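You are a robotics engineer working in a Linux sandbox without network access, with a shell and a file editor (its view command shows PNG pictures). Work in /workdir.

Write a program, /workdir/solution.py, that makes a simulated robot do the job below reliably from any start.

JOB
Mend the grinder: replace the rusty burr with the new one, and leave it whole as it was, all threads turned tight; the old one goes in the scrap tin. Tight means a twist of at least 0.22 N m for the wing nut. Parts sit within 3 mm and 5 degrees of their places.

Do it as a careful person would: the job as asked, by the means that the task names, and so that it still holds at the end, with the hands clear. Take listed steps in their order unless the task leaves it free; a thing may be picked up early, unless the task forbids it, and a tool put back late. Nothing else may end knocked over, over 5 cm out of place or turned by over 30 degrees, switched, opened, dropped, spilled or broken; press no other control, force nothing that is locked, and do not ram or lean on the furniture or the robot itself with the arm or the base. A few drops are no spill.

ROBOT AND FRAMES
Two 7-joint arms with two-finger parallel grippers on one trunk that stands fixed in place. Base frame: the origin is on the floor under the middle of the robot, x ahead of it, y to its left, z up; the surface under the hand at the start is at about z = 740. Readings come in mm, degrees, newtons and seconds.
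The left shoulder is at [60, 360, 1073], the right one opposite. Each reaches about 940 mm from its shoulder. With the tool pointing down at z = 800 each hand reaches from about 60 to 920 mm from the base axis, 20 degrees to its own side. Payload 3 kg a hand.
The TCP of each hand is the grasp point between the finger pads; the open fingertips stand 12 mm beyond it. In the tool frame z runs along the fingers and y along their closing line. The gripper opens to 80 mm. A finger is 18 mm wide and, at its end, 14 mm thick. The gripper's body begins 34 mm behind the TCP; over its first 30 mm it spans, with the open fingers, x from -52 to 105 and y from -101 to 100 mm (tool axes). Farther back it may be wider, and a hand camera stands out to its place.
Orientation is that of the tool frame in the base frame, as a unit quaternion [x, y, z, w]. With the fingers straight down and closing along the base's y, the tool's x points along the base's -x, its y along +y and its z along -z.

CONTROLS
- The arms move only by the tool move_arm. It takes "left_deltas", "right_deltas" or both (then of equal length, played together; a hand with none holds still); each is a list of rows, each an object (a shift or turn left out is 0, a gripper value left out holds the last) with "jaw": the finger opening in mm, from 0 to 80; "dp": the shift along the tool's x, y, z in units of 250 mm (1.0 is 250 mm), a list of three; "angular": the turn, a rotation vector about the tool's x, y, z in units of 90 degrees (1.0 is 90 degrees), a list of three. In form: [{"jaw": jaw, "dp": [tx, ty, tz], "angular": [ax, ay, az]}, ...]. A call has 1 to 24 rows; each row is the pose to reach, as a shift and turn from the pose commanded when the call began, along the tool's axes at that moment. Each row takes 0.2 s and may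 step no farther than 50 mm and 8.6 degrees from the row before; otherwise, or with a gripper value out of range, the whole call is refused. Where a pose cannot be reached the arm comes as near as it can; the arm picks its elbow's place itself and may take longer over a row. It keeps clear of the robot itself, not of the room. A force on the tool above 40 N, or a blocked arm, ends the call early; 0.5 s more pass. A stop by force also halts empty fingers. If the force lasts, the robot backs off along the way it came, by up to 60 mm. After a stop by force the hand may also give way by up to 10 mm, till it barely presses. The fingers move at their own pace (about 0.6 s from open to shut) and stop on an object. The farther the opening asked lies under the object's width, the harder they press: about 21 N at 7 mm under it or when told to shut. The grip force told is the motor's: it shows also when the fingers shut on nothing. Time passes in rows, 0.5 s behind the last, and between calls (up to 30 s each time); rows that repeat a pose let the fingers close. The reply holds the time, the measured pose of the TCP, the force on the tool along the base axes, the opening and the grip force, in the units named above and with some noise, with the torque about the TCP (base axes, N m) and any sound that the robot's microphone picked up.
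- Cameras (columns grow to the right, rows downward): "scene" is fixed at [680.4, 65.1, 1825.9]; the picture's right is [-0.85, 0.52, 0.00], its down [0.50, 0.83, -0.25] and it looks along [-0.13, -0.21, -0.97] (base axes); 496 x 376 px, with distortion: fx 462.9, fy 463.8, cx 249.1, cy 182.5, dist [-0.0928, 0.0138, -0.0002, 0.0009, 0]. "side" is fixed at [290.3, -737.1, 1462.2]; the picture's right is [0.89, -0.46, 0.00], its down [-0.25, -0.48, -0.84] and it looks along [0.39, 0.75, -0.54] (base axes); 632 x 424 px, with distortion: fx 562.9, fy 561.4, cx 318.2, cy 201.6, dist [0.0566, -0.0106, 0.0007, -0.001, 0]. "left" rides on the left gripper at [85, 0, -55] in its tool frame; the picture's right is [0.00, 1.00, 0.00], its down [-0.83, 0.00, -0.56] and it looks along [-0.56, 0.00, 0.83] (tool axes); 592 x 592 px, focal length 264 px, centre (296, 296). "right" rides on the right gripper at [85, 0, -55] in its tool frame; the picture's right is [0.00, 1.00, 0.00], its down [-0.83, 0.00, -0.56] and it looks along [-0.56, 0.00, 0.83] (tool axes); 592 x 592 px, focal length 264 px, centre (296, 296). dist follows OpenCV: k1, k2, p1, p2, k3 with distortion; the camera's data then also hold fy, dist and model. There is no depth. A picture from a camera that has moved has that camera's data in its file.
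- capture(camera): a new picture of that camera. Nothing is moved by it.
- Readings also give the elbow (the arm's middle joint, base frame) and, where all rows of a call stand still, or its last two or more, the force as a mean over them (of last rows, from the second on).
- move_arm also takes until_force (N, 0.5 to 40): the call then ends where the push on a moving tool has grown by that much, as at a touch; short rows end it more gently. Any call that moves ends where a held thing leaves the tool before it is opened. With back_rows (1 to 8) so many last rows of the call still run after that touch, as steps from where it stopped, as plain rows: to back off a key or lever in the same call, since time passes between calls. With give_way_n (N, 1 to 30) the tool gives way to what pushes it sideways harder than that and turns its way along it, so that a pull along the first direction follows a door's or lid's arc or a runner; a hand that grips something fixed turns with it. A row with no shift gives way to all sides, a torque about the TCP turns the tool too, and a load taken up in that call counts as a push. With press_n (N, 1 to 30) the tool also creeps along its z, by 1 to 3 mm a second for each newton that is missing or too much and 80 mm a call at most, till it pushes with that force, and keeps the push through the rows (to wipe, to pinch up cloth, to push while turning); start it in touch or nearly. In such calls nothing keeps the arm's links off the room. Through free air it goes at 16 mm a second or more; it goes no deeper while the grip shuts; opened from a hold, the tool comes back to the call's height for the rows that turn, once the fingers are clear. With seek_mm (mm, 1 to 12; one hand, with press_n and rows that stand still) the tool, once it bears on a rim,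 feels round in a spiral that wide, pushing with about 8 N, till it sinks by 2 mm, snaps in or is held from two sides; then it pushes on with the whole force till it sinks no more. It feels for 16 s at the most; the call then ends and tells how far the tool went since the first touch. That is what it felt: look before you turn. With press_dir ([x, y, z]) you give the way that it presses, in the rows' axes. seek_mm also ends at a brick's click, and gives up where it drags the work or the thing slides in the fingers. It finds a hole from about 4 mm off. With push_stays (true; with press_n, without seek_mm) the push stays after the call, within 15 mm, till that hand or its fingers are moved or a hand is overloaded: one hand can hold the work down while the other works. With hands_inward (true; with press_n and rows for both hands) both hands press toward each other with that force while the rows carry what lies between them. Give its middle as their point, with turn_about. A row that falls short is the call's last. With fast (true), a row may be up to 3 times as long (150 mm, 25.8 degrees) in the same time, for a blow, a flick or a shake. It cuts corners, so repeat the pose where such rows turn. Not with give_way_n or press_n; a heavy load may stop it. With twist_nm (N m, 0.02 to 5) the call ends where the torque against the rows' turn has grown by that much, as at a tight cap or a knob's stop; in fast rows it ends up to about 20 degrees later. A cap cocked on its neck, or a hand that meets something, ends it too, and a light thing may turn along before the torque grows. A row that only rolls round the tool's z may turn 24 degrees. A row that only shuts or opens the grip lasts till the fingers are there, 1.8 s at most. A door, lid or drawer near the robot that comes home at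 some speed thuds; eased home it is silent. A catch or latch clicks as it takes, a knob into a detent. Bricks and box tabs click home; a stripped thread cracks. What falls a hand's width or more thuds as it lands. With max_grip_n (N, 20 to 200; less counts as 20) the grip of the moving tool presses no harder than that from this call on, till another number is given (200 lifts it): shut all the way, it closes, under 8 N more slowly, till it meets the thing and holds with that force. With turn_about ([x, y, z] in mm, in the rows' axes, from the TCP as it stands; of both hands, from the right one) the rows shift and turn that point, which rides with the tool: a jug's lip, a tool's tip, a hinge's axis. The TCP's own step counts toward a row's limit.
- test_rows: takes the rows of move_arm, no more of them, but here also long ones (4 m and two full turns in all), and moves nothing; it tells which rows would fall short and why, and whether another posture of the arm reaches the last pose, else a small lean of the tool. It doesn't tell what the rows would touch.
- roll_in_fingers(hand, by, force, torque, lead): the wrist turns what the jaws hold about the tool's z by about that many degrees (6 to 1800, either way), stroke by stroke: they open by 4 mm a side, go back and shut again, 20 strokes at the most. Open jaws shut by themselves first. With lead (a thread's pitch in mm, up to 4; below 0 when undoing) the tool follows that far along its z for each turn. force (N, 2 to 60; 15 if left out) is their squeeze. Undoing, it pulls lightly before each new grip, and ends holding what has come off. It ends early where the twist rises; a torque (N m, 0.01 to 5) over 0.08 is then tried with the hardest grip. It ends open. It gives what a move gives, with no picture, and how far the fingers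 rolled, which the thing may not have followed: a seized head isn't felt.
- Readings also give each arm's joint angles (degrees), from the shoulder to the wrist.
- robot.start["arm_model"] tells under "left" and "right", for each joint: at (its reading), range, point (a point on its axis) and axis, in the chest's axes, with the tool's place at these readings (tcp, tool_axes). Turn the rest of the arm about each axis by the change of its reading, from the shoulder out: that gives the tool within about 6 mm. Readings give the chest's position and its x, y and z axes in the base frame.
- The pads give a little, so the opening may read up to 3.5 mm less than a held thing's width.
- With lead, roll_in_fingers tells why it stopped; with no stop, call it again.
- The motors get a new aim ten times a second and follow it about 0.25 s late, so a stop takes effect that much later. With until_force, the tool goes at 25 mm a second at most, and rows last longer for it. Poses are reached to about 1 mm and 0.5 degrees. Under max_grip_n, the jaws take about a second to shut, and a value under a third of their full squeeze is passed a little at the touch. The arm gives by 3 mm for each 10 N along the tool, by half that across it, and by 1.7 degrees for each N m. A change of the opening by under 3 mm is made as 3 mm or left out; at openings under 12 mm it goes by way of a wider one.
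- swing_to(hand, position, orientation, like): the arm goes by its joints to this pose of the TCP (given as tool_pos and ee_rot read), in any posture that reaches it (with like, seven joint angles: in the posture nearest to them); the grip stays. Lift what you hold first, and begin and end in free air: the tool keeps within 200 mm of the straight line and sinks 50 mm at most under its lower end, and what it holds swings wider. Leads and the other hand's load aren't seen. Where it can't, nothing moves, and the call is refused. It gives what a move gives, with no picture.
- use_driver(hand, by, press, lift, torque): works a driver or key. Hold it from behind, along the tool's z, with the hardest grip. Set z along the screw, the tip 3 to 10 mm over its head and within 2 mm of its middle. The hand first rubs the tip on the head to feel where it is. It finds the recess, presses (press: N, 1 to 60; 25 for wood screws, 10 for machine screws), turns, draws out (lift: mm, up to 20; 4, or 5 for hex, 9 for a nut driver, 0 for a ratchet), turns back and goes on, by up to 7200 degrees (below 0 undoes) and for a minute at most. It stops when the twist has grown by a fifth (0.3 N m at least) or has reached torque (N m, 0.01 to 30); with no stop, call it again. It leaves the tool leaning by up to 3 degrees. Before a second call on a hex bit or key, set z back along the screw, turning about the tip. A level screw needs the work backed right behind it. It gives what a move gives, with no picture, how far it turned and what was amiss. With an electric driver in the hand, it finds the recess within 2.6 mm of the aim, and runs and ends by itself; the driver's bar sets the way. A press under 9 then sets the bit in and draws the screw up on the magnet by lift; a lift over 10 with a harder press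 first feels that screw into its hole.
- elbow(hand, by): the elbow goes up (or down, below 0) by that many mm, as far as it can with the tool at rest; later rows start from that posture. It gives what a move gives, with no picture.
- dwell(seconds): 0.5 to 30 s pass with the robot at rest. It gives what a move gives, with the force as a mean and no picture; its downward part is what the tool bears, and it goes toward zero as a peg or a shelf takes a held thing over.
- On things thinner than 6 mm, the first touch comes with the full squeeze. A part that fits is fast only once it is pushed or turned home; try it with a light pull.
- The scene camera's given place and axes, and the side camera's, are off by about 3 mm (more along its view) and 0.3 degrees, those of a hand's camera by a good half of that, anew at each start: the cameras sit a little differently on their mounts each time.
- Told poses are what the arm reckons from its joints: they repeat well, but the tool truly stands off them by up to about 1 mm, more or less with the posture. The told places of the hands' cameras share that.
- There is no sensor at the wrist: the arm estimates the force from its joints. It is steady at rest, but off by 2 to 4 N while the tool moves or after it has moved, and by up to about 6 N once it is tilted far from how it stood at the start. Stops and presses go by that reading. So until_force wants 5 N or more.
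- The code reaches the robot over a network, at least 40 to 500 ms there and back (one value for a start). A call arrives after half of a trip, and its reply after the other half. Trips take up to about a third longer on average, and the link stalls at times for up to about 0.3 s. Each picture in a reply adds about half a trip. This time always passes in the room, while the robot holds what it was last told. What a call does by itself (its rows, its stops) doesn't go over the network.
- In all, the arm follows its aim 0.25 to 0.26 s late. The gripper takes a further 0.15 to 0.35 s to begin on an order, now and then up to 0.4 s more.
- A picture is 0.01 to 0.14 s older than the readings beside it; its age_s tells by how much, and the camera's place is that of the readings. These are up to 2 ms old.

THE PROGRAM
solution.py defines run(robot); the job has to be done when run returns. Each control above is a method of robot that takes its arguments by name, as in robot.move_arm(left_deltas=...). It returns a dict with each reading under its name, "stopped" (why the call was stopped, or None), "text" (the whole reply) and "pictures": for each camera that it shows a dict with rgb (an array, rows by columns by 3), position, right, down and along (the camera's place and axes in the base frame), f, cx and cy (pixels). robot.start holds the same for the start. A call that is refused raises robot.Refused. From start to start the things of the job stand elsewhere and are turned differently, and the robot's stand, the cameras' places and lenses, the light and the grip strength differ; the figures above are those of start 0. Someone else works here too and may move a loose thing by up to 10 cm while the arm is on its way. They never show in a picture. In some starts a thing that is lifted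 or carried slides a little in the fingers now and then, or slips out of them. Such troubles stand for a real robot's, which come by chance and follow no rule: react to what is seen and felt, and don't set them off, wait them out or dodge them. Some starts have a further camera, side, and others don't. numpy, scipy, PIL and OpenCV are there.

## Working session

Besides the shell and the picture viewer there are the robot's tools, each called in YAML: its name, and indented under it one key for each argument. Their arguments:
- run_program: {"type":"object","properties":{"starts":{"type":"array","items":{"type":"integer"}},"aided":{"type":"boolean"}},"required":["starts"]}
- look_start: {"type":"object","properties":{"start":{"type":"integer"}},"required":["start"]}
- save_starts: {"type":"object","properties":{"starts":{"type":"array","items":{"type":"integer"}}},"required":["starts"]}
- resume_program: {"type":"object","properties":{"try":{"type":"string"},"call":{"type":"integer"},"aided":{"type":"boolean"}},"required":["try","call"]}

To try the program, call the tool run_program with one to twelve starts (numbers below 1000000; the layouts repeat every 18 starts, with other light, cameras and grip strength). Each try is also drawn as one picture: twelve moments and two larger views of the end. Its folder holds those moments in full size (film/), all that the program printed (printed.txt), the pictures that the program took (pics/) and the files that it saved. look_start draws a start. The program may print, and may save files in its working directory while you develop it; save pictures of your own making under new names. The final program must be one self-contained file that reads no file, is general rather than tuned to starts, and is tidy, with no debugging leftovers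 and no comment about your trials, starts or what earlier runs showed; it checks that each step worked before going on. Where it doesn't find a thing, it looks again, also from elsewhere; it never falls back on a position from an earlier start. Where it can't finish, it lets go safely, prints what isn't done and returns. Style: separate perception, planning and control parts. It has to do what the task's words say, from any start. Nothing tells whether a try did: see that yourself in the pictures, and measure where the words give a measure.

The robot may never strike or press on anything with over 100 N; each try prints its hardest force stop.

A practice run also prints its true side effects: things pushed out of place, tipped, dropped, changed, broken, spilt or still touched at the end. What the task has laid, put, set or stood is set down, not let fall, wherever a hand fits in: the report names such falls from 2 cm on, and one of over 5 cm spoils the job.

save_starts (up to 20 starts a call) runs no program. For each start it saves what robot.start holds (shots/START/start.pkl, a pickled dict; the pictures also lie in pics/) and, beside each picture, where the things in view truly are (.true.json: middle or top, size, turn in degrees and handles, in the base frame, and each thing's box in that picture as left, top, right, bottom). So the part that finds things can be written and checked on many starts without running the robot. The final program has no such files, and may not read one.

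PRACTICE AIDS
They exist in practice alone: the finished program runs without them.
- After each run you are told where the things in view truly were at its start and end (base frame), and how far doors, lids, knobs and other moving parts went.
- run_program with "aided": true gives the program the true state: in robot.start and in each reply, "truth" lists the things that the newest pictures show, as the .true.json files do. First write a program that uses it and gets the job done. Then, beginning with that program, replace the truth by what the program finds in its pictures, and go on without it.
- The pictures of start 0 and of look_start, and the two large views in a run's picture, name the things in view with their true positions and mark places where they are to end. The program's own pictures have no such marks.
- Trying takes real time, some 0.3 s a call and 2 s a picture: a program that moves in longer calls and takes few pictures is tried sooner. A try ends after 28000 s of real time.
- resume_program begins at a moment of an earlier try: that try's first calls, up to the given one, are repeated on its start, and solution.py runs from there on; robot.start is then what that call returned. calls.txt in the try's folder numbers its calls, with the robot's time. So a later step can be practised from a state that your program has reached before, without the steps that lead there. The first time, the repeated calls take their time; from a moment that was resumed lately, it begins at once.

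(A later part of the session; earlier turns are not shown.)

```bash
cd /workdir && cat src/e_*.py
```

```text
# How far a thing may be from where it is thought to be: three shifts and three turns.
ON_TABLE = [4, 4, 0.7, 0.1, 0.1, 4]
ASKEW = [4, 4, 4, 8, 8, 8]
ON_SPINDLE = [0.6, 0.6, 2, 2, 2, 4]
IN_FINGERS = [1.0, 0.3, 0.25, 0.3, 1.0, 0.3]
SLID = [4, 0.3, 4, 0.5, 10, 0.5]


class Thing:
    """Something in the room, and where it is believed to be."""

    def __init__(self, name, shape, seat=None, colour='other', seen=0.42):
        self.name, self.shape, self.colour = name, shape, colour
        self.seat = seat                # the height of its foot in the grinder
        self.seen = seen                # the share of its edges that must show for it to count as seen
        self.pose = None                # None while it is in a hand or its place is unknown
        self.lost_at = None

    @property
    def middle(self):
        return carry(self.pose, self.shape.middle)

    @property
    def stands(self):
        return tilt_of(self.pose) < 10

    def lose(self, pose):
        """Note that it was last known at this pose and has to be looked for."""
        self.pose, self.lost_at = None, pose


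def best_turn(shape, pose, views, yaws, screens):
    """The pose, turned about the shape's own axis by the one of the yaws that suits the views best."""
    return max((search(alone(shape), pose @ turn(z=yaw), views, 0, [0], screens) for yaw in yaws),
               key=lambda found: found[0])[1]


def in_fingers(shape, held, views):
    """The pose in the tool of a held shape that was last at held, and the support for it."""
    views = [view.from_tool() for view in views]
    still = refine(alone(shape), held, views, IN_FINGERS, reach=2.5, pivot=np.zeros(3))
    angles = range(-24, 25, 3) if still[1] > 0.5 else range(-60, 61, 3)
    starts = [search(alone(shape), turn(y=angle) @ held, views, 11, [0], plane=(0, 2)) for angle in angles]
    slid = refine(alone(shape), max(starts, key=lambda start: start[0])[1], views, SLID, reach=2.5, pivot=np.zeros(3))
    return slid if slid[1] > still[1] + 0.02 else still


def lying(shape, pose, views, screens):
    """Fit a loose shape near a pose: flat on the table if it can be, else propped up on something."""
    fits = []
    if tilt_of(pose) < 12:
        fits.append(refine(alone(shape), upright(pose), views, ON_TABLE, screens, reach=3.0))
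    if len(shape.rests) > 1:
        pivot = carry(pose, shape.middle)
        for reach in (5.0, 3.0):
            pose, support = refine(alone(shape), pose, views, ASKEW, screens, reach=reach, pivot=pivot)
        fits.append((pose, support - 0.05 * len(fits)))
    return max(fits, key=lambda fit: fit[1])


class World:
    """What is known of the table and the things on it."""

    CELL = 5.0
    CORNER = np.array([150.0, -800.0])
    CELLS = (200, 300)

    def __init__(self):
        self.table = 740.0
        self.bare = np.zeros(self.CELLS, bool)
        self.axis = None                # the foot of the spindle, turned as the crank was found
        self.base, self.spindle = Thing('grinder', BASE, 0, 'blue', 0.3), Thing('spindle', SPINDLE, 0)
        self.old_burr, self.new_burr = Thing('rusty burr', BURR, 64), Thing('new burr', BURR, 64)
        self.runner, self.bell = Thing('runner', RUNNER, 77), Thing('bell', BELL, 60)
        self.crank, self.bush = Thing('crank', CRANK, 152), Thing('bush', BUSH, 165)
        self.nut = Thing('wing nut', NUT, 173)
        self.tin = Thing('scrap tin', TIN, colour='red', seen=0.22)
        self.leaflet = Thing('leaflet', LEAFLET, colour='paper', seen=0.15)
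        self.grinder = [self.base, self.spindle, self.old_burr, self.runner, self.bell, self.crank, self.bush, self.nut]
        self.things = self.grinder + [self.new_burr, self.tin, self.leaflet]

    def obstacles(self, *left_out):
        return [thing for thing in self.things if thing.pose is not None and thing not in left_out]

    def pieces(self, *left_out):
        return [(thing.shape, thing.pose) for thing in self.obstacles(*left_out)]

    def on_grinder(self, pose):
        return np.linalg.norm((pose - self.axis)[:2, 3]) < 12

    def beside(self, pose):
        """The things that something at this pose lies on, in or under."""
        return [thing for thing in self.obstacles() if np.linalg.norm((thing.pose - pose)[:2, 3]) < 22]

    def seat_of(self, part):
        """Where a part belongs in the grinder. The crank follows the square on the runner."""
        if part is self.crank and self.runner.pose is not None:
            turned = wrap(yaw_of(self.runner.pose) - yaw_of(self.axis), 90)
            return placed(self.axis @ turn(z=turned), self.runner.pose[:3, 3] + [0, 0, part.seat - self.runner.seat])
        return self.spindle.pose @ shift(z=part.seat)

    def seated(self, part):
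        """Whether a part is down in its place. Until the nut clamps them, all but the bell may sit a little askew."""
        if part.pose is None:
            return False
        if part is self.crank and abs(wrap(yaw_of(part.pose) - yaw_of(self.axis))) > 4.5:
            return False
        play = 2.2 if part is self.bell else 4.5
        return np.abs(part.pose - self.axis @ shift(z=part.seat))[:3, 3].max() < play and tilt_of(part.pose) < 2 * play

    def grid(self):
        """The middles of the cells of the table's map."""
        cells = np.moveaxis(np.indices(self.CELLS), 0, -1) * self.CELL + self.CORNER
        return np.dstack([cells, np.full(self.CELLS, self.table)])

    def map_table(self, view):
        """Mark the cells where the view shows the bare table, or a known thing on it other than the leaflet."""
        bare = (view.colours['table'] | view.covered(self.pieces(self.leaflet))) & ~view.covered(view.screens)
        self.bare |= view.sample(bare, self.grid()) > 0.5

    def table_top(self):
        """The mask of the cells that lie within the outline of the table."""
        outlines = cv2.findContours(self.bare.astype(np.uint8), cv2.RETR_EXTERNAL, cv2.CHAIN_APPROX_SIMPLE)[0]
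        return cv2.fillConvexPoly(np.zeros(self.CELLS, np.uint8), cv2.convexHull(max(outlines, key=cv2.contourArea)), 1)

    def patches(self, thing, view):
        """Places where the view shows something of the thing's colour and size that no known thing explains."""
        places = self.grid() + [0, 0, min(thing.shape.height / 2, 25)]
        coloured = view.colours[thing.colour] & ~view.covered(view.screens)
        shown = view.sample(coloured & ~view.covered(self.pieces(thing)), places)
        if thing.lost_at is not None:   # it may have come to lie in the tin or on the grinder's foot
            shown += view.sample(coloured & ~view.covered(self.pieces(thing, self.tin, self.base)), places)
            shown *= np.where(self.bare, 0.5, 0.25)
        spread = thing.shape.radius / 2 / self.CELL
        near, far = (cv2.GaussianBlur(shown * self.table_top(), (0, 0), spread * scale) for scale in (0.8, 2.4))
        peaks = (near - far == cv2.dilate(near - far, np.ones((7, 7)))) & (near - far > 0.07)
        return list(places[peaks][np.argsort((far - near)[peaks])[:8]])

    def presence(self, thing, pose, view):
        """How far (0 to 1) the view bears out that something other than the table fills the thing's outline."""
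        points = carry(pose, thing.shape.skin)
        filled = view.sample(~view.colours['table'], points[None])[0] * view.shows(points, self.pieces(thing))
        return min(1.0, filled.mean() / 0.45)

    def candidates(self, thing, view, places, shapes=None):
        """Poses in which the view may show a thing that rests near one of the places, with scores; the best first."""
        shape, known, found = thing.shape, self.pieces(thing), []
        for place, rest in itertools.product(places, shape.rests):
            period = shape.period if tilt_of(rest) % 180 < 1 else 360
            pose = shift(*(place - carry(rest, shape.middle))[:2], self.table) @ rest
            yaws = np.arange(0, max(period, 1), 6)
            score, pose = search(shapes or alone(shape), pose, [view], 15 + shape.radius / 3, yaws, known)
            found.append((score * self.presence(thing, pose, view), pose))
        return sorted(found, key=lambda candidate: -candidate[0])

    def spot(self, thing, views, shapes=None):
        """Search the views for a thing that stands on the table; its pose or None."""
        found = [each for view in views for each in self.candidates(thing, view, self.patches(thing, view), shapes)]
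        standing = [pose for _, pose in sorted(found, key=lambda candidate: -candidate[0]) if tilt_of(pose) < 1]
        fits = [refine(shapes or alone(thing.shape), pose, views, ON_TABLE, self.pieces(thing), reach=3.0)
                for pose in standing[:5]]
        pose, support = max(fits, key=lambda fit: fit[1], default=(None, 0.0))
        return pose if support > thing.seen else None

    def leads(self, thing, view):
        """The places where the view may show a lost thing, the likeliest first; it is unlikely to have gone far."""
        rated = [(score * np.exp(-np.linalg.norm((pose - thing.lost_at)[:2, 3]) / 800), carry(pose, thing.shape.middle))
                 for score, pose in self.candidates(thing, view, self.patches(thing, view))]
        return [place for score, place in sorted(rated, key=lambda lead: -lead[0]) if score > thing.seen / 2]

    def locate(self, thing, views, place):
        """Work out from close views how a thing lies near a place; returns its pose and the support for that."""
        fits = []
        for view in views:
            for _, pose in self.candidates(thing, view, [place])[:3]:
                ray = view.eye - carry(pose, thing.shape.middle)
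                starts = [shift(*ray * rise / ray[2]) @ pose for rise in (0, 8)]
                fits += [lying(thing.shape, start, views, self.pieces(thing)) for start in starts]
        fits = [(pose, support * np.mean([self.presence(thing, pose, view) for view in views]))
                for pose, support in fits]
        pose, support = max(fits, key=lambda fit: fit[1])
        return self.right_side_up(thing, pose, views[-1]), support

    def right_side_up(self, thing, pose, view):
        """A ring's outline is the same either way up; the new burr's upper side is told by its grooves."""
        if thing.shape not in (BURR, BUSH):
            return pose
        flip = shift(z=thing.shape.height) @ turn(x=180)
        top = pose if tilt_of(pose) < 90 else pose @ flip
        if thing is not self.new_burr or tilt_of(top) > 45:
            return top
        return top if view.ripple(top @ shift(z=BURR.height), (15, 19, 23)) > 0.06 else top @ flip

    def spot_grinder(self, views):
        """Find the whole grinder."""
        body = alone(BASE) + [(BELL, shift(z=self.bell.seat)), (BUSH, shift(z=self.bush.seat))]
        pose = self.spot(self.base, views, body)
        if pose is not None:
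            self.base.pose = self.axis = pose
            self.measure_grinder(views)

    def measure_grinder(self, views):
        """Fit the whole grinder, with the turns of its crank and its nut; it also tells the height of the table."""
        def best_turn_of(part, yaws):
            pose = best_turn(part.shape, self.axis @ shift(z=part.seat), views, yaws, [])
            return turn(z=yaw_of(pose) - yaw_of(self.axis))

        turns = {self.base: best_turn_of(self.base, yaw_of(self.base.pose) - yaw_of(self.axis) + np.array([0, 180])),
                 self.crank: best_turn_of(self.crank, range(0, 360, 4)),
                 self.nut: best_turn_of(self.nut, range(0, 180, 4))}
        parts = [self.base, self.bell, self.crank, self.bush, self.nut]
        group = [(part.shape, shift(z=part.seat) @ turns.get(part, np.eye(4))) for part in parts]
        pose = upright(refine(group, self.axis, views, [4, 4, 4, 0.01, 0.01, 2])[0])
        for part in self.grinder:
            part.pose = pose @ shift(z=part.seat) @ turns.get(part, turns[self.crank])
        self.follow(self.crank, views)
        self.axis = self.spindle.pose = placed(turn(z=yaw_of(self.crank.pose)), pose[:3, 3])
        self.table = pose[2, 3]

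    def spot_leaflet(self, views):
        """Find the leaflet, which stands near the grinder and faces the robot, by the outline of its paper."""
        views = [view.only('paper') for view in views]
        known = self.pieces(self.leaflet)
        rough = []
        for view in views:
            rows, columns = np.nonzero((view.image[..., 0] > 0) & ~view.covered(known + view.screens))
            places = view.at_height(np.c_[columns, rows][::20], self.table + 80)
            rough += list(places[np.linalg.norm(places - self.base.middle, axis=1) < 450])
        if rough:
            pose = shift(*np.median(rough, axis=0)[:2], self.table) @ turn(z=-90)
            pose = search(alone(LEAFLET), pose, views, 150, np.arange(-30, 31, 3), known)[1]
            pose, support = refine(alone(LEAFLET), pose, views, [8, 8, 0.1, 0.01, 0.01, 2], known)
            self.leaflet.pose = pose if support > self.leaflet.seen else None

    def survey(self, views):
        """Find in the views what is still missing; returns the things that remain so."""
        for view in views:
            self.map_table(view)
        if self.base.pose is None:
            self.spot_grinder(views)
        if self.leaflet.pose is None and self.base.pose is not None:
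            self.spot_leaflet(views)
        for thing in (self.tin, self.new_burr):
            if thing.pose is None:
                thing.pose = self.spot(thing, views)
        for view in views:
            self.map_table(view)
        return [thing for thing in (self.base, self.leaflet, self.tin, self.new_burr) if thing.pose is None]

    def follow(self, thing, views):
        """Bring the pose of a thing up to date from views of its place; returns whether it is there."""
        shape, pose, known = thing.shape, thing.pose, self.pieces(thing)
        half = shape.period // 2
        if self.on_grinder(pose):
            pose = best_turn(shape, pose, views, range(-half, half + 1, 3), known)
            rises = np.outer(np.arange(-5, 5.1, 0.5), -DOWN)
            other = shift(*rises[edge_scores([(shape, pose)], views, rises, known).argmax()]) @ pose
            same, other = (refine(alone(shape), start, views, ON_SPINDLE, known, reach=3.0) for start in (pose, other))
            pose, support = other if other[1] > same[1] + 0.05 else same
        else:
            half = min(half, 45) if thing.stands and shape is not CRANK else 15
            pose = search(alone(shape), pose, views, 20, range(-half, half + 1, 3), known)[1]
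            pose, support = lying(shape, pose, views, known)
        if support > thing.seen:
            thing.pose = upright(pose) if tilt_of(pose) < 2 else pose
        return support > thing.seen

    def on_spindle(self, part, views):
        """Look whether a lost part is on the spindle, where the crank may hang askew; returns whether it is there."""
        known, half = self.pieces(part), part.shape.period // 2
        starts = []
        for rise, droop in itertools.product(range(0, 16, 3), (0, 8, 16) if part is self.crank else (0,)):
            for yaw in range(-half, half + 1, 4):
                pose = self.axis @ shift(z=part.seat + rise) @ turn(z=yaw) @ turn(y=droop)
                starts.append(search(alone(part.shape), pose, views[:2], 0, [0], known))
        starts.sort(key=lambda start: -start[0])
        fits = [refine(alone(part.shape), pose, views, ON_SPINDLE, known, reach=3.0) for _, pose in starts[:5]]
        pose, support = max(fits, key=lambda fit: fit[1])
        if support > part.seen:
            part.pose = pose
        return support > part.seen

    def on_bell(self, burr, views):
        """Look whether a lost burr lies on top of the bell; returns whether it does."""
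        known = self.pieces(burr)
        pose = search(alone(BURR), upright(self.bell.pose) @ shift(z=BELL.height), views, 18, [0], known)[1]
        pose, support = refine(alone(BURR), pose, views, ON_TABLE, known, reach=3.0)
        if support > burr.seen + 0.1:
            burr.pose = self.right_side_up(burr, upright(pose), views[-1])
        return burr.pose is not None

    def sight_spindle(self, views):
        """Measure the spindle as the arm reckons it in the posture from which the views were taken."""
        screens = self.pieces(self.spindle)
        pose, support = refine(alone(SPINDLE), self.axis, views, [1, 1, 0.7, 0.01, 0.01, 0.01], screens, reach=3.0,
                               pivot=carry(self.axis, [0, 0, SPINDLE.height]))
        self.spindle.pose = pose if support > self.spindle.seen else self.axis
```

```bash
cd /workdir && cat src/f_*.py src/g_*.py
```

```text
# ======================================================================================
# Planning: what the arms reach, how to grip the parts, where to put them and how to get there
# ======================================================================================

def pointing(position, yaw=0.0, lean=0.0):
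    """The tool pointing down but for a lean toward the yaw's direction, with its camera behind."""
    return shift(*position) @ turn(z=yaw) @ turn(y=180 - lean)


class Arm:
    """The kinematics of one arm."""

    ELBOW = (36.0, 152.0)               # the elbow is neither stretched nor folded up
    OUTWARD = 32.0                      # leaning the tool away from the shoulder by more would straighten the wrist
    LINK = 52.0                         # the radius of the forearm and the wrist

    def __init__(self, start, side):
        model = start['arm_model'][side]
        chest = placed(np.eye(4), start['chest position'])
        chest[:3, :3] = np.transpose(start['chest axes'])
        self.rest, self.ranges = np.array(model['at']), np.array(model['range']) + [2.0, -2.0]
        self.ranges[3] = self.ELBOW
        self.points, self.axes = carry(chest, model['point']), unit(model['axis'] @ chest[:3, :3].T)
        self.tool = placed(np.eye(4), carry(chest, model['tcp']))
        self.tool[:3, :3] = chest[:3, :3] @ np.transpose(model['tool_axes'])
        self.shoulder = self.points[0]
        tool, points, _ = self.forward(np.array([0, 0, 0, self.ELBOW[0] - 5, 0, 90, 0]))
        self.reach = np.linalg.norm(points[4] - self.shoulder)
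        self.wrist = carry(inverse(tool), points[4])

    def forward(self, joints):
        """The tool's pose, and a point and a direction for each joint's axis."""
        pose, points, axes = np.eye(4), [], []
        turns = Rotation.from_rotvec(self.axes * (joints - self.rest)[:, None], degrees=True).as_matrix()
        for point, axis, rotation in zip(self.points, self.axes, turns):
            points.append(carry(pose, point))
            axes.append(pose[:3, :3] @ axis)
            pose[:3, :3] = pose[:3, :3] @ rotation
            pose[:3, 3] = points[-1] - pose[:3, :3] @ point
        return pose @ self.tool, np.array(points), np.array(axes)

    def bearing(self, tool):
        x, y = tool[:2, 3] - self.shoulder[:2]
        return np.degrees(np.arctan2(y, x))

    def yaws(self, tool):
        """The least and the greatest yaw to which the last joint can roll the upright tool at this place."""
        return np.sort(self.bearing(tool) + self.ranges[6] * np.sign(self.axes[6, 2]))

    def yaw(self, tool):
        """The tool's yaw, counted on through the last joint's whole range."""
        middle = self.yaws(tool).mean()
        return middle + wrap(np.degrees(np.arctan2(-tool[0, 1], tool[1, 1])) - middle)

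    def wrist_bent(self, tool):
        return tool[:2, 2] @ unit(tool[:2, 3] - self.shoulder[:2]) < np.sin(np.radians(self.OUTWARD))

    def within_reach(self, tool):
        """The tool's pose, drawn in toward the shoulder as far as is needed to keep the elbow bent."""
        for _ in range(4):
            x, y, z = carry(inverse(tool), self.shoulder)
            excess = np.hypot(np.hypot(x, y) - np.hypot(*self.wrist[:2]), z - self.wrist[2]) - self.reach
            tool = shift(*unit(self.shoulder[:2] - tool[:2, 3]) * max(0.0, excess)) @ tool
        return tool

    def solve(self, tool):
        """Joint angles for the tool's pose, with the elbow up and the wrist bent; None if it is out of reach."""
        if not self.wrist_bent(tool):
            return None
        joints = np.array([0.0, 25.0, 0.0, 80.0, 0.0, 80.0, 0.0])
        joints[0] = self.bearing(tool) * np.sign(self.axes[0, 2])
        joints[6] = (self.yaw(tool) - self.bearing(tool)) * np.sign(self.axes[6, 2])
        free = np.ones(7)
        for _ in range(40):
            pose, points, axes = self.forward(joints)
            error = np.r_[(tool - pose)[:3, 3] / 300, np.radians(rotation_vector(tool @ inverse(pose)))]
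            if np.linalg.norm(error) < 3e-3:
                return joints
            jacobian = np.vstack([np.cross(axes, pose[:3, 3] - points).T / 300, axes.T]) * free
            step = np.degrees(jacobian.T @ np.linalg.solve(jacobian @ jacobian.T + 1e-3 * np.eye(6), error))
            joints = np.clip(joints + step * min(1, 15 / (np.abs(step).max() + 1e-9)), *self.ranges.T)
            free = np.where((joints[:, None] == self.ranges).any(1), 0.1, 1.0)
        return None

    def strain(self, joints):
        """How awkward a posture is: small with all joints in the middle of their ranges."""
        share = (joints - self.ranges.mean(1)) / np.ptp(self.ranges, axis=1) * 2
        return (0.2 * share ** 2 + share ** 6).sum()

    def links(self, joints):
        """Points along the middle of the forearm and the wrist."""
        _, points, axes = self.forward(joints)
        elbow, wrist, flange = points[3], points[4], points[6]
        corner = flange + axes[6] * ((wrist - flange) @ axes[6])
        bulge = wrist + 78 * axes[5] * np.sign(self.axes[0, 2])
        return np.vstack([along_line(*ends, 20) for ends in ((elbow, bulge), (bulge, wrist), (wrist, corner))])

    def between(self, start, goal, length, angle):
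        """Poses from start to goal, no farther apart than length and angle, rolling the way that the wrist can."""
        swing = self.yaw(goal) - self.yaw(start)
        rest = rotation_vector(inverse(start) @ turn(z=-swing) @ goal)
        way = (goal - start)[:3, 3]
        count = int(np.ceil(max(np.linalg.norm(way) / length, (abs(swing) + np.linalg.norm(rest)) / angle, 1)))
        return [placed(turn(z=swing * t) @ start @ turn(*rest * t), start[:3, 3] + way * t)
                for t in np.arange(1, count + 1) / count]


class Grip(NamedTuple):
    """A way to hold a part."""
    tool: np.ndarray                    # the tool's pose in the part's frame
    width: float
    opening: float


def grips(width, opening, *stances):
    """Grips of one width, each stance being the TCP's place ahead of the part's axis, its height and the lean."""
    return [Grip(pointing((ahead, 0, height), 0, lean), width, opening) for ahead, height, lean in stances]


GRIPS = {
    NUT: [Grip(pointing((0, 0, 22), 90), 45.6, 58)],
    BUSH: grips(28, 45, (0, 13.3, 0), (-2, 14.5, 20)),
    CRANK: grips(29, 45, (0, 13, 0), (0, 13.5, 15)),
    BELL: grips(54, 75, (0, 73, 45), (0, 73, 56)),
    RUNNER: grips(17, 35, (0, 90, 0), (-1, 90.5, 15), (-2, 91, 30)),
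    BURR: grips(54, 70, (0, 13, 0), (-1, 14.5, 15), (-2, 16, 28), (-4, 15, 56), (1, 14.5, -12), (2, 16, -24),
                (0, 16.5, 0)),
}


# Where else a part can be pinched when it has fallen: a frame whose y is the closing line, the turns of that frame
# about the part's z that do as well, and the part's width there.
ANY_TURN = range(0, 180, 15)
PINCHES = {
    NUT: [(shift(z=16) @ turn(z=90), [0], 45.6), (shift(z=7), [0], 21)],
    BUSH: [(shift(z=4), ANY_TURN, 28)],
    CRANK: [(shift(z=6.5), [0], 29), (shift(68, 0, 34), ANY_TURN, 24), (shift(40, 0, 3.5), [0], 15.2)],
    BELL: [(shift(z=55), ANY_TURN, 54), (shift(z=70), ANY_TURN, 54), (shift(0, 36.6, 6), range(0, 360, 15), 5)],
    RUNNER: [(shift(z=40), ANY_TURN, 24.6), (shift(z=64), ANY_TURN, 24.6)],
    BURR: [(shift(z=6.5), ANY_TURN, 54)],
}


def fallback_grips(shape, pose):
    """Grips from above with a level closing line, at all leans, on a part that lies in any way; each with a cost."""
    level = np.degrees(np.arctan2(pose[2, 1], pose[2, 0])) if tilt_of(pose) % 180 > 1 else 0.0
    for frame, turns, width in PINCHES[shape]:
        for angle, side in itertools.product(turns, (1, -1)):
            pinch = pose @ shift(frame[0, 3]) @ turn(z=angle + level * (len(turns) > 1)) @ shift(-frame[0, 3]) @ frame
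            x, y, slope = side * pinch[:3, 1]
            if abs(slope) < (0.45 if len(turns) == 1 or tilt_of(pose) % 180 < 30 else 0.2):
                opening = min(width + 18, 78)
                for lean, depth in itertools.product(range(-60, 61, 5), (0, 8)):
                    tool = pointing(pinch[:3, 3], np.degrees(np.arctan2(-x, y)), lean) @ shift(z=-depth)
                    rise = max(0, shape.lowest(pose) + 2.2 - FINGER.lowest(hand_pieces(tool, opening)[0][1]))
                    if rise + depth < 13:
                        cost = 0.2 * abs(lean) + 1.5 * depth + rise + 30 * abs(slope)
                        yield Grip(inverse(pose) @ shift(z=rise) @ tool, width, opening), cost


# Ways to hold the hand for a push: its lean and its roll, the opening, and the finger or fingers that push.
POKES = [(lean, roll, gap, fingers) for lean in (0, -15, 15, -30, -45, -60)
         for roll, gap, fingers in ((0, 0, [0, 1]), (0, 78, [0]), (0, 78, [1]), (-20, 78, [0]), (20, 78, [1]))]

TILTS = np.array([(lean, roll) for lean in np.arange(-62, 63, 1.0) for roll in range(-24, 25, 6)])
TILTED_TOOLS = np.array([turn(x=roll) @ pointing((0, 0, 0), 0, lean) for lean, roll in TILTS])


def way_down(shape, held, gap):
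    """The tilt of the hand in which to let go of a held part on the table so that it ends most nearly upright.

    Returns a cost, and the part's orientation at that tilt.
    """
    ups = TILTED_TOOLS[:, 2, :3]
    *fingers, palm, wrist, part = ((carry(pose, piece.corners) @ ups.T).min(0)
                                   for piece, pose in [*hand_pieces(np.eye(4), gap), (shape, held)])
    downs = -ups @ held[:3, :3]
    rests = shape.topple(downs)
    costs = angle_between(rests, DOWN) + 0.6 * angle_between(downs, rests)
    costs += np.abs(TILTS) @ [0.2, 0.4] + 6 * np.maximum(0, part - np.min(fingers, axis=0))
    costs[np.minimum(palm, wrist) < part + 6] = np.inf
    return costs.min(), placed(TILTED_TOOLS[costs.argmin()] @ held, 0)


def alike(shape, pose):
    """The poses in which a shape fills the same room. The bush is held square to the crank's hub, on which it lies."""
    return [pose @ turn(z=yaw) for yaw in range(0, 360, 90 if shape is BUSH else shape.period or 15)]


class Planner:
    """Chooses poses and ways that an arm reaches without touching anything."""

    TRAVEL = 105.0                      # the least height over the table at which the hand and its load travel
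    MARGIN = 10.0                       # kept from all things but those being worked on

    def __init__(self, world):
        self.world = world

    def clear(self, tool, gap, load=(), near=(), margin=MARGIN, links=None, without=None):
        """Whether the hand and its load, a list of (shape, pose in the tool), keep off the table and the things.

        The fingers and the load may come close to the things in near.
        """
        hand = hand_pieces(tool, gap)
        working, body = hand[:2] + [(shape, tool @ held) for shape, held in load], hand[2:]
        if min(shape.lowest(pose) for shape, pose in body) < self.world.table + 4:
            return False
        if min(shape.lowest(pose) for shape, pose in working) < self.world.table - 4:
            return False
        for thing in self.world.obstacles(without):
            points = carry(thing.pose, thing.shape.skin)
            if thing in near:
                checks = [(piece, 1.0) for piece in body] + [(piece, -1.0) for piece in working[:2]]
            else:
                checks = [(piece, margin) for piece in working + body]
            if any(shape.touches(carry(inverse(pose), points), room) for (shape, pose), room in checks):
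                return False
            if links is not None and cdist(links, points[::5]).min() < Arm.LINK + margin:
                return False
        return True

    def stance(self, arm, tools, gap, near, rise, margin=MARGIN):
        """The least awkward of the tool poses that is clear and within reach, as is the way up from it; or None."""
        def free(tool, heights, room):
            return all(self.clear(shift(z=height) @ tool, gap, near=near, margin=room) for height in heights)

        options = []
        for tool in tools:
            if free(tool, np.linspace(0, rise, 4), margin):
                low = arm.solve(tool)
                high = None if low is None else arm.solve(shift(z=rise) @ tool)
                if high is not None and self.clear(tool, gap, near=near, margin=margin, links=arm.links(low)):
                    options.append((arm.strain(low) + arm.strain(high), tool))
        ranked = (tool for _, tool in sorted(options, key=lambda option: option[0]))
        return next((tool for tool in ranked if free(tool, range(10, 260, 20), min(margin, 5))), None)

    def route(self, arm, start, goal, gap, load, pace):
        """Poses that lead up from start, and poses that lead across and down to goal, no higher than is needed.

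        Where a leaning tool would straighten the wrist on its way round, it is stood upright for the turn.
        """
        def least_height(tool):
            pieces = hand_pieces(tool, gap) + [(shape, tool @ held) for shape, held in load]
            return tool[2, 3] + self.world.table + self.TRAVEL - min(shape.lowest(pose) for shape, pose in pieces)

        def way(stations):
            return stations[:1] + [pose for a, b in zip(stations, stations[1:]) for pose in arm.between(a, b, *pace)]

        stations = [start, goal]
        if not all(map(arm.wrist_bent, way(stations))):
            stations[1:1] = [pointing(pose[:3, 3], arm.yaw(pose)) for pose in stations]
        floor = max(map(least_height, way(stations)))
        for margin, extra in itertools.product((15, 8, 3), range(0, 260, 20)):
            raised = [shift(z=max(0, floor + extra - pose[2, 3])) @ pose for pose in stations]
            across = [arm.within_reach(pose) for pose in way(raised)]
            if all(self.clear(pose, gap, load, margin=min(margin, 3) if index == 0 else margin)
                   for index, pose in enumerate(across[:-1])):
                up, down = (list(map(arm.within_reach, way(ends))) for ends in ([start, raised[0]], [raised[-1], goal]))
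                return up[1:], across + down[:-1] + [goal]
        raise Retry('there is no clear way')

    def righting(self, part, hands):
        """A hand, a grip and a tool pose to take a part that lies awkwardly, so as to set it down better; or None."""
        options, known = [], {}
        for grip, cost in fallback_grips(part.shape, part.pose):
            tool = part.pose @ grip.tool
            heights = [shape.lowest(pose) - self.world.table for shape, pose in hand_pieces(tool, grip.opening)]
            if min(heights[:2]) > 0.5 and min(heights[2:]) > 5:
                held = inverse(grip.tool)
                key = tuple(held[:3, 2:].round(2).flat) + (part.shape.period and held[0, 0].round(2),)
                if key not in known:
                    known[key] = way_down(part.shape, held, grip.width)[0]
                options.append((cost + known[key], grip, tool))
        trials = [(cost + penalty + 5 * index, margin, hand, grip, tool) for cost, grip, tool in options
                  for margin, penalty in ((10, 0), (5, 10), (2, 25)) for index, hand in enumerate(hands)]
        for _, margin, hand, grip, tool in sorted(trials, key=lambda trial: trial[0]):
            if self.stance(hand.arm, [tool], grip.opening, self.world.beside(part.pose), 70, margin) is not None:
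                return hand, grip, tool
        return None

    def ways_out(self, part):
        """The shifts that take a part farther from the other things, above all the tall ones; the best first."""
        others = np.vstack([carry(pose, shape.skin) for shape, pose in self.world.pieces(part)])
        lowness = np.maximum(0, self.world.table + 60 - others[:, 2])

        def room(way):
            return (np.linalg.norm((others - part.middle - way)[:, :2], axis=1) + lowness).min()

        def free(way):
            return not any(part.shape.touches(carry(inverse(shift(*way * share - DOWN) @ part.pose), others), -1.0)
                           for share in (0.25, 0.5, 0.75, 1.0))

        ways = [length * turn(z=angle)[:3, 0] for angle in range(0, 360, 15) for length in (30, 70)]
        return sorted((way for way in ways if room(way) > room(0) + 3 and free(way)), key=room, reverse=True)

    def pushing(self, part, hands):
        """A hand, an opening and the tool's first and last pose to push a cornered part out; or None."""
        points = carry(part.pose, part.shape.skin)
        low = points[points[:, 2] < points[:, 2].min() + 14]
        for margin, way in itertools.product((6, 2.5), self.ways_out(part)):
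            ahead = unit(way)
            lane = low[np.abs(np.cross(low - low.mean(0), ahead)[:, 2]) < 16]
            back = low.mean(0) - ahead * (((low.mean(0) - lane) @ ahead).max(initial=0) + 4)
            for (lean, roll, gap, fingers), yaw in itertools.product(POKES, range(0, 360, 15)):
                tool = turn(z=yaw) @ turn(x=roll) @ pointing((0, 0, 0), 0, lean)
                corners = np.vstack([carry(hand_pieces(tool, gap)[finger][1], FINGER.corners) for finger in fingers])
                tip = corners[corners[:, 2] < corners[:, 2].min() + 20]
                front = tip.mean(0) + ahead * ((tip - tip.mean(0)) @ ahead).max()
                first = placed(tool, [*(back - front)[:2], low[:, 2].min() + 3 - corners[:, 2].min()])
                sweep = [shift(*(way + 4 * ahead) * share) @ first for share in (0, 1, 0.5, 0.25, 0.75)]
                if all(self.clear(pose, gap, margin=margin, without=part) for pose in [*sweep, shift(z=50) @ sweep[1]]):
                    for hand in hands:
                        reaches = hand.arm.solve(sweep[1]) is not None
                        if reaches and self.stance(hand.arm, [first], gap, [part], 70, margin) is not None:
                            return hand, gap, first, sweep[1]
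        return None

    def lookouts(self, arm, place, height, yaws):
        """Tool poses from which the camera sees a place, at the height or as little above it as can be."""
        for yaw in arm.bearing(shift(*place)) + np.array(yaws):
            for rise, back in itertools.product(range(height, height + 160, 50), (0.3, 0.0, 0.6, 1.0)):
                tool = pointing((*place[:2], self.world.table + rise), yaw) @ shift(x=back * rise)
                sight = along_line(place, (tool @ CAMERA_MOUNT)[:3, 3], 4)[8:]
                hidden = any(shape.holds(carry(inverse(pose), sight)).any() for shape, pose in self.world.pieces())
                if not hidden and self.stance(arm, [tool], 80, (), 20, 20) is not None:
                    yield tool
                    break

    def parking(self, part, arms):
        """Free places well within the table, away from the other things and handy for all the arms; the best first."""
        world = self.world
        room = cv2.distanceTransform(world.bare.astype(np.uint8), cv2.DIST_L2, 5)[::4, ::4] * world.CELL
        places, room = world.grid()[::4, ::4][room > part.shape.radius + 35], room[room > part.shape.radius + 35]
        cost = 0.1 * np.linalg.norm(places - world.base.pose[:3, 3], axis=1) + np.maximum(0, 150 - room)
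        for arm in arms:
            reach = np.linalg.norm((places - arm.shoulder)[:, :2], axis=1)
            cost += np.maximum(0, 500 - reach) + 2 * np.maximum(0, reach - 700)
        for thing in world.obstacles():
            apart = cdist(places[:, :2], carry(thing.pose, thing.shape.skin[::7])[:, :2]).min(1)
            wanted = 150 if max(thing.shape.height, part.shape.height) > 45 else 80
            cost += np.maximum(0, wanted - apart) + 1000 * (apart < part.shape.radius + 20)
        return places[np.argsort(cost)]


# ======================================================================================
# Control: moving one hand, feeling with it and looking through its camera
# ======================================================================================

class Hand:
    """One arm with its gripper and its camera."""

    def __init__(self, robot, side):
        self.robot, self.side, self.arm = robot, side, Arm(robot.start, side)
        self.home = pointing(self.arm.shoulder * [1, 1.65, 1] + [560, 0, 10])
        self.mounts = []                # measurements of the camera's pose on the tool
        self.part = self.held = self.grip = None    # what it holds, that part's pose in the tool, and how
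        self.wary = 0                   # how many of the next moves are to be made by feel
        self.read(robot.start)
        self.aim = self.tool            # the pose last commanded

    @property
    def load(self):
        return [(self.part.shape, self.held)] if self.part else []

    @property
    def contorted(self):
        """Whether the wrist has folded over or, with nothing held, the upper arm is twisted; either cramps the arm."""
        return self.joints[5] < 0 or abs(self.joints[4]) > 140 or abs(self.joints[2]) > 80 and not self.part

    def read(self, reply):
        self.tool = shift(*reply[f'{self.side}_tool_pos'])
        self.tool[:3, :3] = Rotation.from_quat(reply[f'{self.side}_ee_rot']).as_matrix()
        self.gap = reply[f'{self.side}_finger_gap']
        self.twist = reply[f'{self.side}_wrist_torque'][2]
        self.joints = np.array(reply[f'{self.side}_joint angles'])

    def call(self, control, **arguments):
        """Use one of the robot's controls; returns why it stopped, if it did."""
        try:
            reply = getattr(self.robot, control)(**arguments)
        except self.robot.Refused as refusal:
            raise Retry(f'the robot refused a move ({refusal})') from refusal
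        self.read(reply)
        return reply['stopped']

    def play(self, poses, jaw=None, **limits):
        """Go through the poses and come to rest; returns whether nothing stopped the hand."""
        poses = [*poses, poses[-1], poses[-1]]
        while poses:
            batch, poses = poses[:24], poses[24:]
            rows, turned = [], np.zeros(3)
            for step in inverse(self.aim) @ batch:
                rotation = rotation_vector(step)
                turned = rotation - 360 * unit(rotation) if rotation @ turned < -90 ** 2 else rotation
                rows.append({'dp': (step[:3, 3] / 250).tolist(), 'angular': (turned / 90).tolist()})
            if jaw is not None:
                rows[0]['jaw'] = float(jaw)
            stopped = self.call('move_arm', **{f'{self.side}_deltas': rows}, **limits)
            if not stopped and np.linalg.norm((self.tool - batch[-1])[:3, 3]) > 4:
                self.call('dwell', seconds=1.0)
                stopped = np.linalg.norm((self.tool - batch[-1])[:3, 3]) > 6
            self.aim = self.tool if stopped else batch[-1]
            if self.part and self.gap < max(self.grip.width - 5, 1.5):
                raise Slip(f'the {self.part.name} slipped')
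            if stopped:
                return False
        return True

    def move(self, *goals, jaw=None):
        """Go through free air, in straight lines; slowly and by feel if the hand has just been held up."""
        pace, poses = (25, 5) if self.part else (40, 7), [self.aim]
        for goal in goals:
            if not np.allclose(goal, poses[-1], atol=1e-3):
                poses += self.arm.between(poses[-1], goal, *pace)
        if poses[1:] or jaw is not None:
            limits = {'until_force': 15} if self.wary else {}
            self.wary = max(0, self.wary - 1)
            if not self.play(poses[1:] or poses, jaw, **limits):
                self.wary = 3
                raise Retry('the hand was held up on its way')

    def settle(self, goal, within=0.25):
        """Go to a pose and work off the arm's small errors."""
        self.move(goal)
        for _ in range(3):
            error = (goal - self.tool)[:3, 3]
            if np.linalg.norm(error[:2]) < within:
                break
            self.play([shift(*error) @ self.aim])

    def feel(self, distance, force=6.0):
        """Go up or down by the distance, but no farther than a touch; returns how much of the way is left."""
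        goal = shift(z=distance) @ self.aim
        height = self.tool[2, 3] + distance
        step = 1 if abs(distance) < 17 else 1.5 if abs(distance) < 25 else 5
        if not self.play(self.arm.between(self.aim, goal, step, 5), until_force=force):
            self.aim = placed(goal, [*goal[:2, 3], self.tool[2, 3]])
        return abs(self.tool[2, 3] - height)

    def roll(self, angle, rise=0.0, step=22.5, jaw=None, **limits):
        """Turn the upright tool anticlockwise about its own axis, once the fingers are at the given opening."""
        count = int(np.ceil(abs(angle) / step)) or 1
        shares = np.arange(1, count + 1) / count
        opening = [] if jaw is None else [self.aim]
        return self.play(opening + [self.aim @ shift(z=-rise * t) @ turn(z=-angle * t) for t in shares], jaw, **limits)

    def turn_held(self, angle, rise=0.0):
        """Turn the held part anticlockwise about the vertical through its foot."""
        foot = shift(*(self.aim @ self.held)[:3, 3])
        count = int(np.ceil(abs(angle) / 7.5)) or 1
        shares = np.arange(1, count + 1) / count
        return self.play([foot @ shift(z=rise * t) @ turn(z=angle * t) @ inverse(foot) @ self.aim for t in shares])

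    def rock(self, force):
        """Press the held part down while turning it to and fro and stirring it a little."""
        foot = shift(*(self.aim @ self.held)[:3, 3])
        phases = np.linspace(0, 4 * np.pi, 17)[1:]
        sways = [shift(0.8 * np.sin(phase), 0.8 * np.sin(1.5 * phase)) @ turn(z=3 * np.sin(phase / 2))
                 for phase in phases]
        poses = [foot @ sway @ inverse(foot) @ self.aim for sway in sways]
        self.play(poses, press_n=force, press_dir=(DOWN @ self.aim[:3, :3]).tolist())
        self.aim = self.tool

    def unfold(self):
        """Swing the arm, high over the table, into its ordinary posture."""
        self.play(self.arm.between(self.aim, shift(z=max(0, self.home[2, 3] - self.aim[2, 3])) @ self.aim, 25, 5))
        self.call('swing_to', hand=self.side, position=self.home[:3, 3].tolist(),
                  orientation=Rotation.from_matrix(self.home[:3, :3]).as_quat().tolist(),
                  like=self.arm.solve(self.home).tolist())
        self.aim = self.tool

    def set_jaw(self, jaw):
        if not any(self.play([self.aim], jaw) for _ in range(3)):
            raise Retry('the fingers were held up')

    def look(self):
        picture = self.robot.capture(camera=self.side)['pictures'][self.side]
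        if len(self.mounts) < 5 and self.gap > 78:
            self.mounts += [mount for mount in [calibrate(picture, self.gap)] if mount is not None]
        mount = placed(self.mounts[0], np.median(self.mounts, axis=0)[:3, 3]) if self.mounts else CAMERA_MOUNT
        screens = hand_pieces(self.tool, self.gap)[:3] + [(shape, self.tool @ held) for shape, held in self.load]
        return View(picture, mount, self.tool, screens)
```

```bash
cd /workdir && sed -n 1,290p src/h_*.py
```

```text
# ======================================================================================
# The job
# ======================================================================================

class Job:
    """The steps of the job. Each step starts from what is known of the world, so it can be tried again."""

    ATTEMPTS = 10
    SURVEY = [(520, -330, 1120), (520, -80, 1120), (500, 120, 1120),    # places of the hand for looking over the table
              (620, -200, 1100), (600, 40, 1100), (480, -520, 1120)]
    AROUND = [(0, 0), (1.2, 0), (-1.2, 0), (0, 1.2), (0, -1.2), (2, 1.2), (-2, -1.2), (2, -1.2), (-2, 1.2)]
    PITCH = 1.5                         # of the spindle's thread
    TIGHT = 0.55                        # N m: the 0.22 asked for, and room for the error of the reading

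    def __init__(self, robot):
        self.world = World()
        self.plan = Planner(self.world)
        self.hands = self.right, self.left = Hand(robot, 'right'), Hand(robot, 'left')
        self.hand = self.right          # the one at work
        self.threaded = False           # whether the nut has been started on its thread again

    def steps(self):
        world = self.world
        stack = [world.bush, world.crank, world.bell, world.runner]
        return [('find the things', self.survey), ('measure the grinder', self.measure),
                *[(f'take off the {part.name}', partial(self.park, part)) for part in [world.nut, *stack]],
                ('put the rusty burr in the tin', self.scrap),
                *[(f'fit the {part.name}', partial(self.fit, part)) for part in [world.new_burr, *stack[::-1]]],
                ('screw the wing nut tight', self.screw_on), ('check the work', self.check)]

    def run(self):
        steps = self.steps()
        try:
            while steps:
                self.persist(*steps[0])
                del steps[0]
            print('Done: the new burr is fitted, the nut is tight and the rusty burr is in the tin.')
        except Exception as trouble:
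            print(f'Stopped: {trouble}. Not done: {"; ".join(name for name, _ in steps)}.')
        ending = [('set down what is held', self.empty_hand), ('let go', self.let_go), ('withdraw', self.rest)]
        for name, step in ending:
            try:
                self.persist(name, step)
            except Failed as trouble:
                print(f'Stopped: {trouble}.')

    def persist(self, name, step):
        for _ in range(self.ATTEMPTS):
            try:
                return step()
            except Retry as trouble:
                print(f'{name}: {trouble}')
                if isinstance(trouble, Slip):
                    self.sort_out_slip()
        raise Failed(f'could not {name}')

    # ---- getting about

    def travel(self, goal, jaw=None):
        """Take the hand to a pose, over the things. The opening of the fingers changes only if they are empty."""
        hand = self.hand
        jaw = None if hand.part else jaw
        if hand.contorted:
            hand.unfold()
        pace = (20, 4) if hand.part else (30, 6)
        up, across = self.plan.route(hand.arm, hand.aim, goal, max(hand.gap, jaw or 0), hand.load, pace)
        hand.move(*up)
        hand.move(*across, jaw=jaw)

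    def look_from(self, tool, jaw=80):
        self.travel(tool, jaw)
        return self.hand.look()

    def rest(self):
        """Take the hand at work out of the way."""
        self.travel(self.hand.home, jaw=80)

    def use(self, hand):
        if hand is not self.hand:
            self.rest()
            self.hand = hand
        if not hand.mounts:
            self.look_from(hand.home)

    # ---- finding things

    def survey(self):
        self.hand = self.left
        self.rest()
        self.hand, views = self.right, []
        for place in self.SURVEY:
            views.append(self.look_from(pointing(place), jaw=20 if len(views) == 1 else 80))
            if len(views) >= 3 and not self.world.survey(views):
                return
        missing = [thing.name for thing in self.world.survey(views) if thing is not self.world.leaflet]
        if missing:
            raise Retry(f'the {missing[0]} is not to be seen')

    def grinder_views(self, height=50):
        """Views from three sides, with the tool at the height above the nut's seat."""
        top = carry(self.world.axis, [0, 0, self.world.nut.seat + height])
        return [self.look_from(self.hand.arm.within_reach(pointing(top, yaw))) for yaw in (-60, 30, 120)]

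    def measure(self):
        views = self.grinder_views()
        self.world.measure_grinder(views)
        if not self.world.follow(self.world.nut, views):
            raise Retry('the wing nut is not to be seen')

    def search_views(self, thing):
        """Views round where a thing was lost, then all over the table, then round the grinder."""
        arm, last = self.hand.arm, carry(thing.lost_at, thing.shape.middle)
        yield from map(self.look_from, self.plan.lookouts(arm, last, 240, (0, 70, -70)))
        yield from (self.look_from(tool) for tool in map(pointing, self.SURVEY) if arm.solve(tool) is not None)
        yield from map(self.look_from, self.plan.lookouts(arm, self.world.axis[:3, 3], 300, (100, -100, 150, -150)))

    def close_views(self, place, height):
        """Views of a place from two sides, as far as the hand gets there."""
        lookouts = self.plan.lookouts(self.hand.arm, place, height, (0, 60, -60, 120, -120, 180))
        return [self.look_from(tool) for tool in itertools.islice(lookouts, 2)]

    def find_perched(self, thing):
        """Look whether a part lost over the grinder is on the spindle, or a burr lost near the bell on top of that."""
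        world, bell = self.world, self.world.bell
        if thing.seat and np.linalg.norm((thing.lost_at - world.axis)[:2, 3]) < 45:
            return world.on_spindle(thing, self.grinder_views(95))
        if thing.shape is BURR:
            self.find(bell)
            if bell.stands and np.linalg.norm((thing.lost_at - bell.pose)[:2, 3]) < 130:
                views = self.close_views(carry(bell.pose, [0, 0, BELL.height + 20]), 200)
                if len(views) > 1:
                    self.confirm(bell, views)
                    return world.on_bell(thing, views)
        return False

    def find(self, thing):
        """Make sure that a thing's pose is known. A clear sighting ends the search; else the best one counts."""
        if thing.pose is not None:
            return
        if not self.hand.part:
            self.use(self.right)
        if self.find_perched(thing):
            return
        inspected, best = [], (None, thing.seen)
        for view in self.search_views(thing):
            leads = (place for place in self.world.leads(thing, view)
                     if all(np.linalg.norm(place - other) > 25 for other in inspected))
            for place in itertools.islice(leads, 2):
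                inspected.append(place)
                if views := self.close_views(place, 130):
                    best = max(best, self.world.locate(thing, views, place), key=lambda fit: fit[1])
                if best[1] > thing.seen + 0.07:
                    thing.pose = best[0]
                    return
        thing.pose = best[0]
        if thing.pose is None:
            raise Retry(f'the {thing.name} is not to be found')

    def confirm(self, thing, views):
        """Bring a thing's pose up to date, or else note that it is lost."""
        if not self.world.follow(thing, views):
            thing.lose(thing.pose)
            raise Retry(f'the {thing.name} is not where it was')

    def approach(self, thing, tool, gap):
        """Bring the tool over its place at a thing, and make sure that the thing is still there.

        Returns the tool's pose at the thing as it lies now.
        """
        views, planned = [], thing.pose
        for height in (30,) if self.world.on_grinder(planned) else (70, 30):
            before = thing.pose
            goal = shift(z=height) @ before @ inverse(planned) @ tool
            if views:
                self.hand.move(goal)
            views.append(self.hand.look() if views else self.look_from(goal, gap))
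            self.confirm(thing, views)
            if np.abs(carry(thing.pose - before, thing.shape.skin)).max() > (12 if len(views) == 1 else 4):
                raise Retry(f'the {thing.name} had shifted')
        return thing.pose @ inverse(planned) @ tool

    # ---- choosing how to hold a part

    def rise(self, pose):
        """How far something at this pose must be lifted to be free."""
        top = self.world.axis[2, 3] + SPINDLE.height
        return top + 12 - pose[2, 3] if self.world.on_grinder(pose) else 70

    def stance(self, hand, shape, pose, tool, gap, margin):
        """The best tool pose for having a shape at a pose, with the tool as given in the shape's frame; or None."""
        if hand is not self.right and self.world.on_grinder(pose):
            return None
        tools = [turned @ tool for turned in alike(shape, pose)]
        return self.plan.stance(hand.arm, tools, gap, self.world.beside(pose), self.rise(pose), margin)

    def choose(self, shape, pose, goal=None):
        """A hand, a grip and a tool pose to take a standing part so that it can be put at the goal; or None."""
        if tilt_of(pose) > (25 if self.world.on_grinder(pose) else 10):
            return None
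        for margin, grip, hand in itertools.product((10, 5, 2), GRIPS[shape], self.hands):
            if goal is None or self.stance(hand, shape, goal, grip.tool, grip.width + 6, margin) is not None:
                tool = self.stance(hand, shape, pose, grip.tool, grip.opening, margin)
                if tool is not None:
                    return hand, grip, tool
        return None

    def placing(self, pose):
        """The tool pose that has the held part at the pose, or None."""
        hand = self.hand
        tools = (self.stance(hand, hand.part.shape, pose, inverse(hand.held), hand.gap + 6, margin)
                 for margin in (10, 5, 2))
        return next((tool for tool in tools if tool is not None), None)

    def stand(self, goal):
        """The place on top of the bell where a burr changes grips on its way to the goal; None if that won't do."""
        bell = self.world.bell
        self.find(bell)
        pose = bell.pose @ shift(z=BELL.height)
        return pose if tilt_of(pose) < 3 and self.choose(BURR, pose, goal) else None

    # ---- handling parts

    def fetch(self, part, goal):
        """Get the part into a hand that can put it at the goal; returns the tool's pose for that."""
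        world = self.world
        for _ in range(self.ATTEMPTS):
            hand = self.hand
            if hand.part is part:
                if (tool := self.placing(goal)) is not None:
                    return tool
                stand = self.stand(goal) if part.shape is BURR else None
                if stand is not None and (tool := self.placing(stand)) is not None:
                    self.lay(tool, world.bell)
            self.empty_hand()
            self.find(part)
            choice = self.choose(part.shape, part.pose, goal)
            if choice is None and part.shape is BURR:
                if self.stand(goal) is None and world.bell not in world.beside(part.pose):
                    self.park(world.bell)
                if (stand := self.stand(goal)) is not None:
                    choice = self.choose(BURR, part.pose, stand)
            self.take(part, choice)
        raise Failed(f'the {part.name} cannot be brought to its place')

    def park(self, part):
        """Stand a part on a free place on the table."""
        for _ in range(self.ATTEMPTS):
            if self.hand.part is not part:
                self.empty_hand()
                self.find(part)
                self.take(part)
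            self.empty_hand()
            if part.stands:
                return
        raise Failed(f'the {part.name} cannot be stood up')

    def take(self, part, choice=None):
        """Pick up a part, as chosen or else in the way that is best for standing it on the table."""
        choice = choice or self.choose(part.shape, part.pose) or self.plan.righting(part, self.hands)
        if choice is None:
            self.push_out(part)
            raise Retry(f'the {part.name} had to be pushed into the open')
        hand, grip, tool = choice
        self.use(hand)
        tool = self.approach(part, tool, grip.opening)
        hand.settle(shift(z=16) @ tool, 0.5)
        if hand.feel(tool[2, 3] - hand.tool[2, 3], 8) > 3:
            hand.feel(25, 15)
            raise Retry(f'the fingers met something on their way to the {part.name}')
        hand.settle(tool, 0.5)
        off = inverse(hand.tool) @ tool
        hand.held = placed(off, off[:3, 3] * [1, 0, 1]) @ inverse(grip.tool)
        self.shut(grip)
        on_grinder = self.world.on_grinder(part.pose)
        hand.part, hand.grip, part.pose = part, grip, None
        if on_grinder and part is self.world.nut:
            self.unscrew()
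        elif on_grinder:
            hand.move(upright(hand.tool @ hand.held) @ inverse(hand.held))
        if hand.feel(self.rise(hand.tool @ hand.held), 14) > 5:
            self.release()
            raise Retry(f'the {part.name} stuck')

    def push_out(self, part):
        """Push a part that the fingers cannot get round toward the open table."""
        push = None if self.world.on_grinder(part.pose) else self.plan.pushing(part, self.hands)
        if push is None:
            raise Failed(f'no hand can get at the {part.name}')
```

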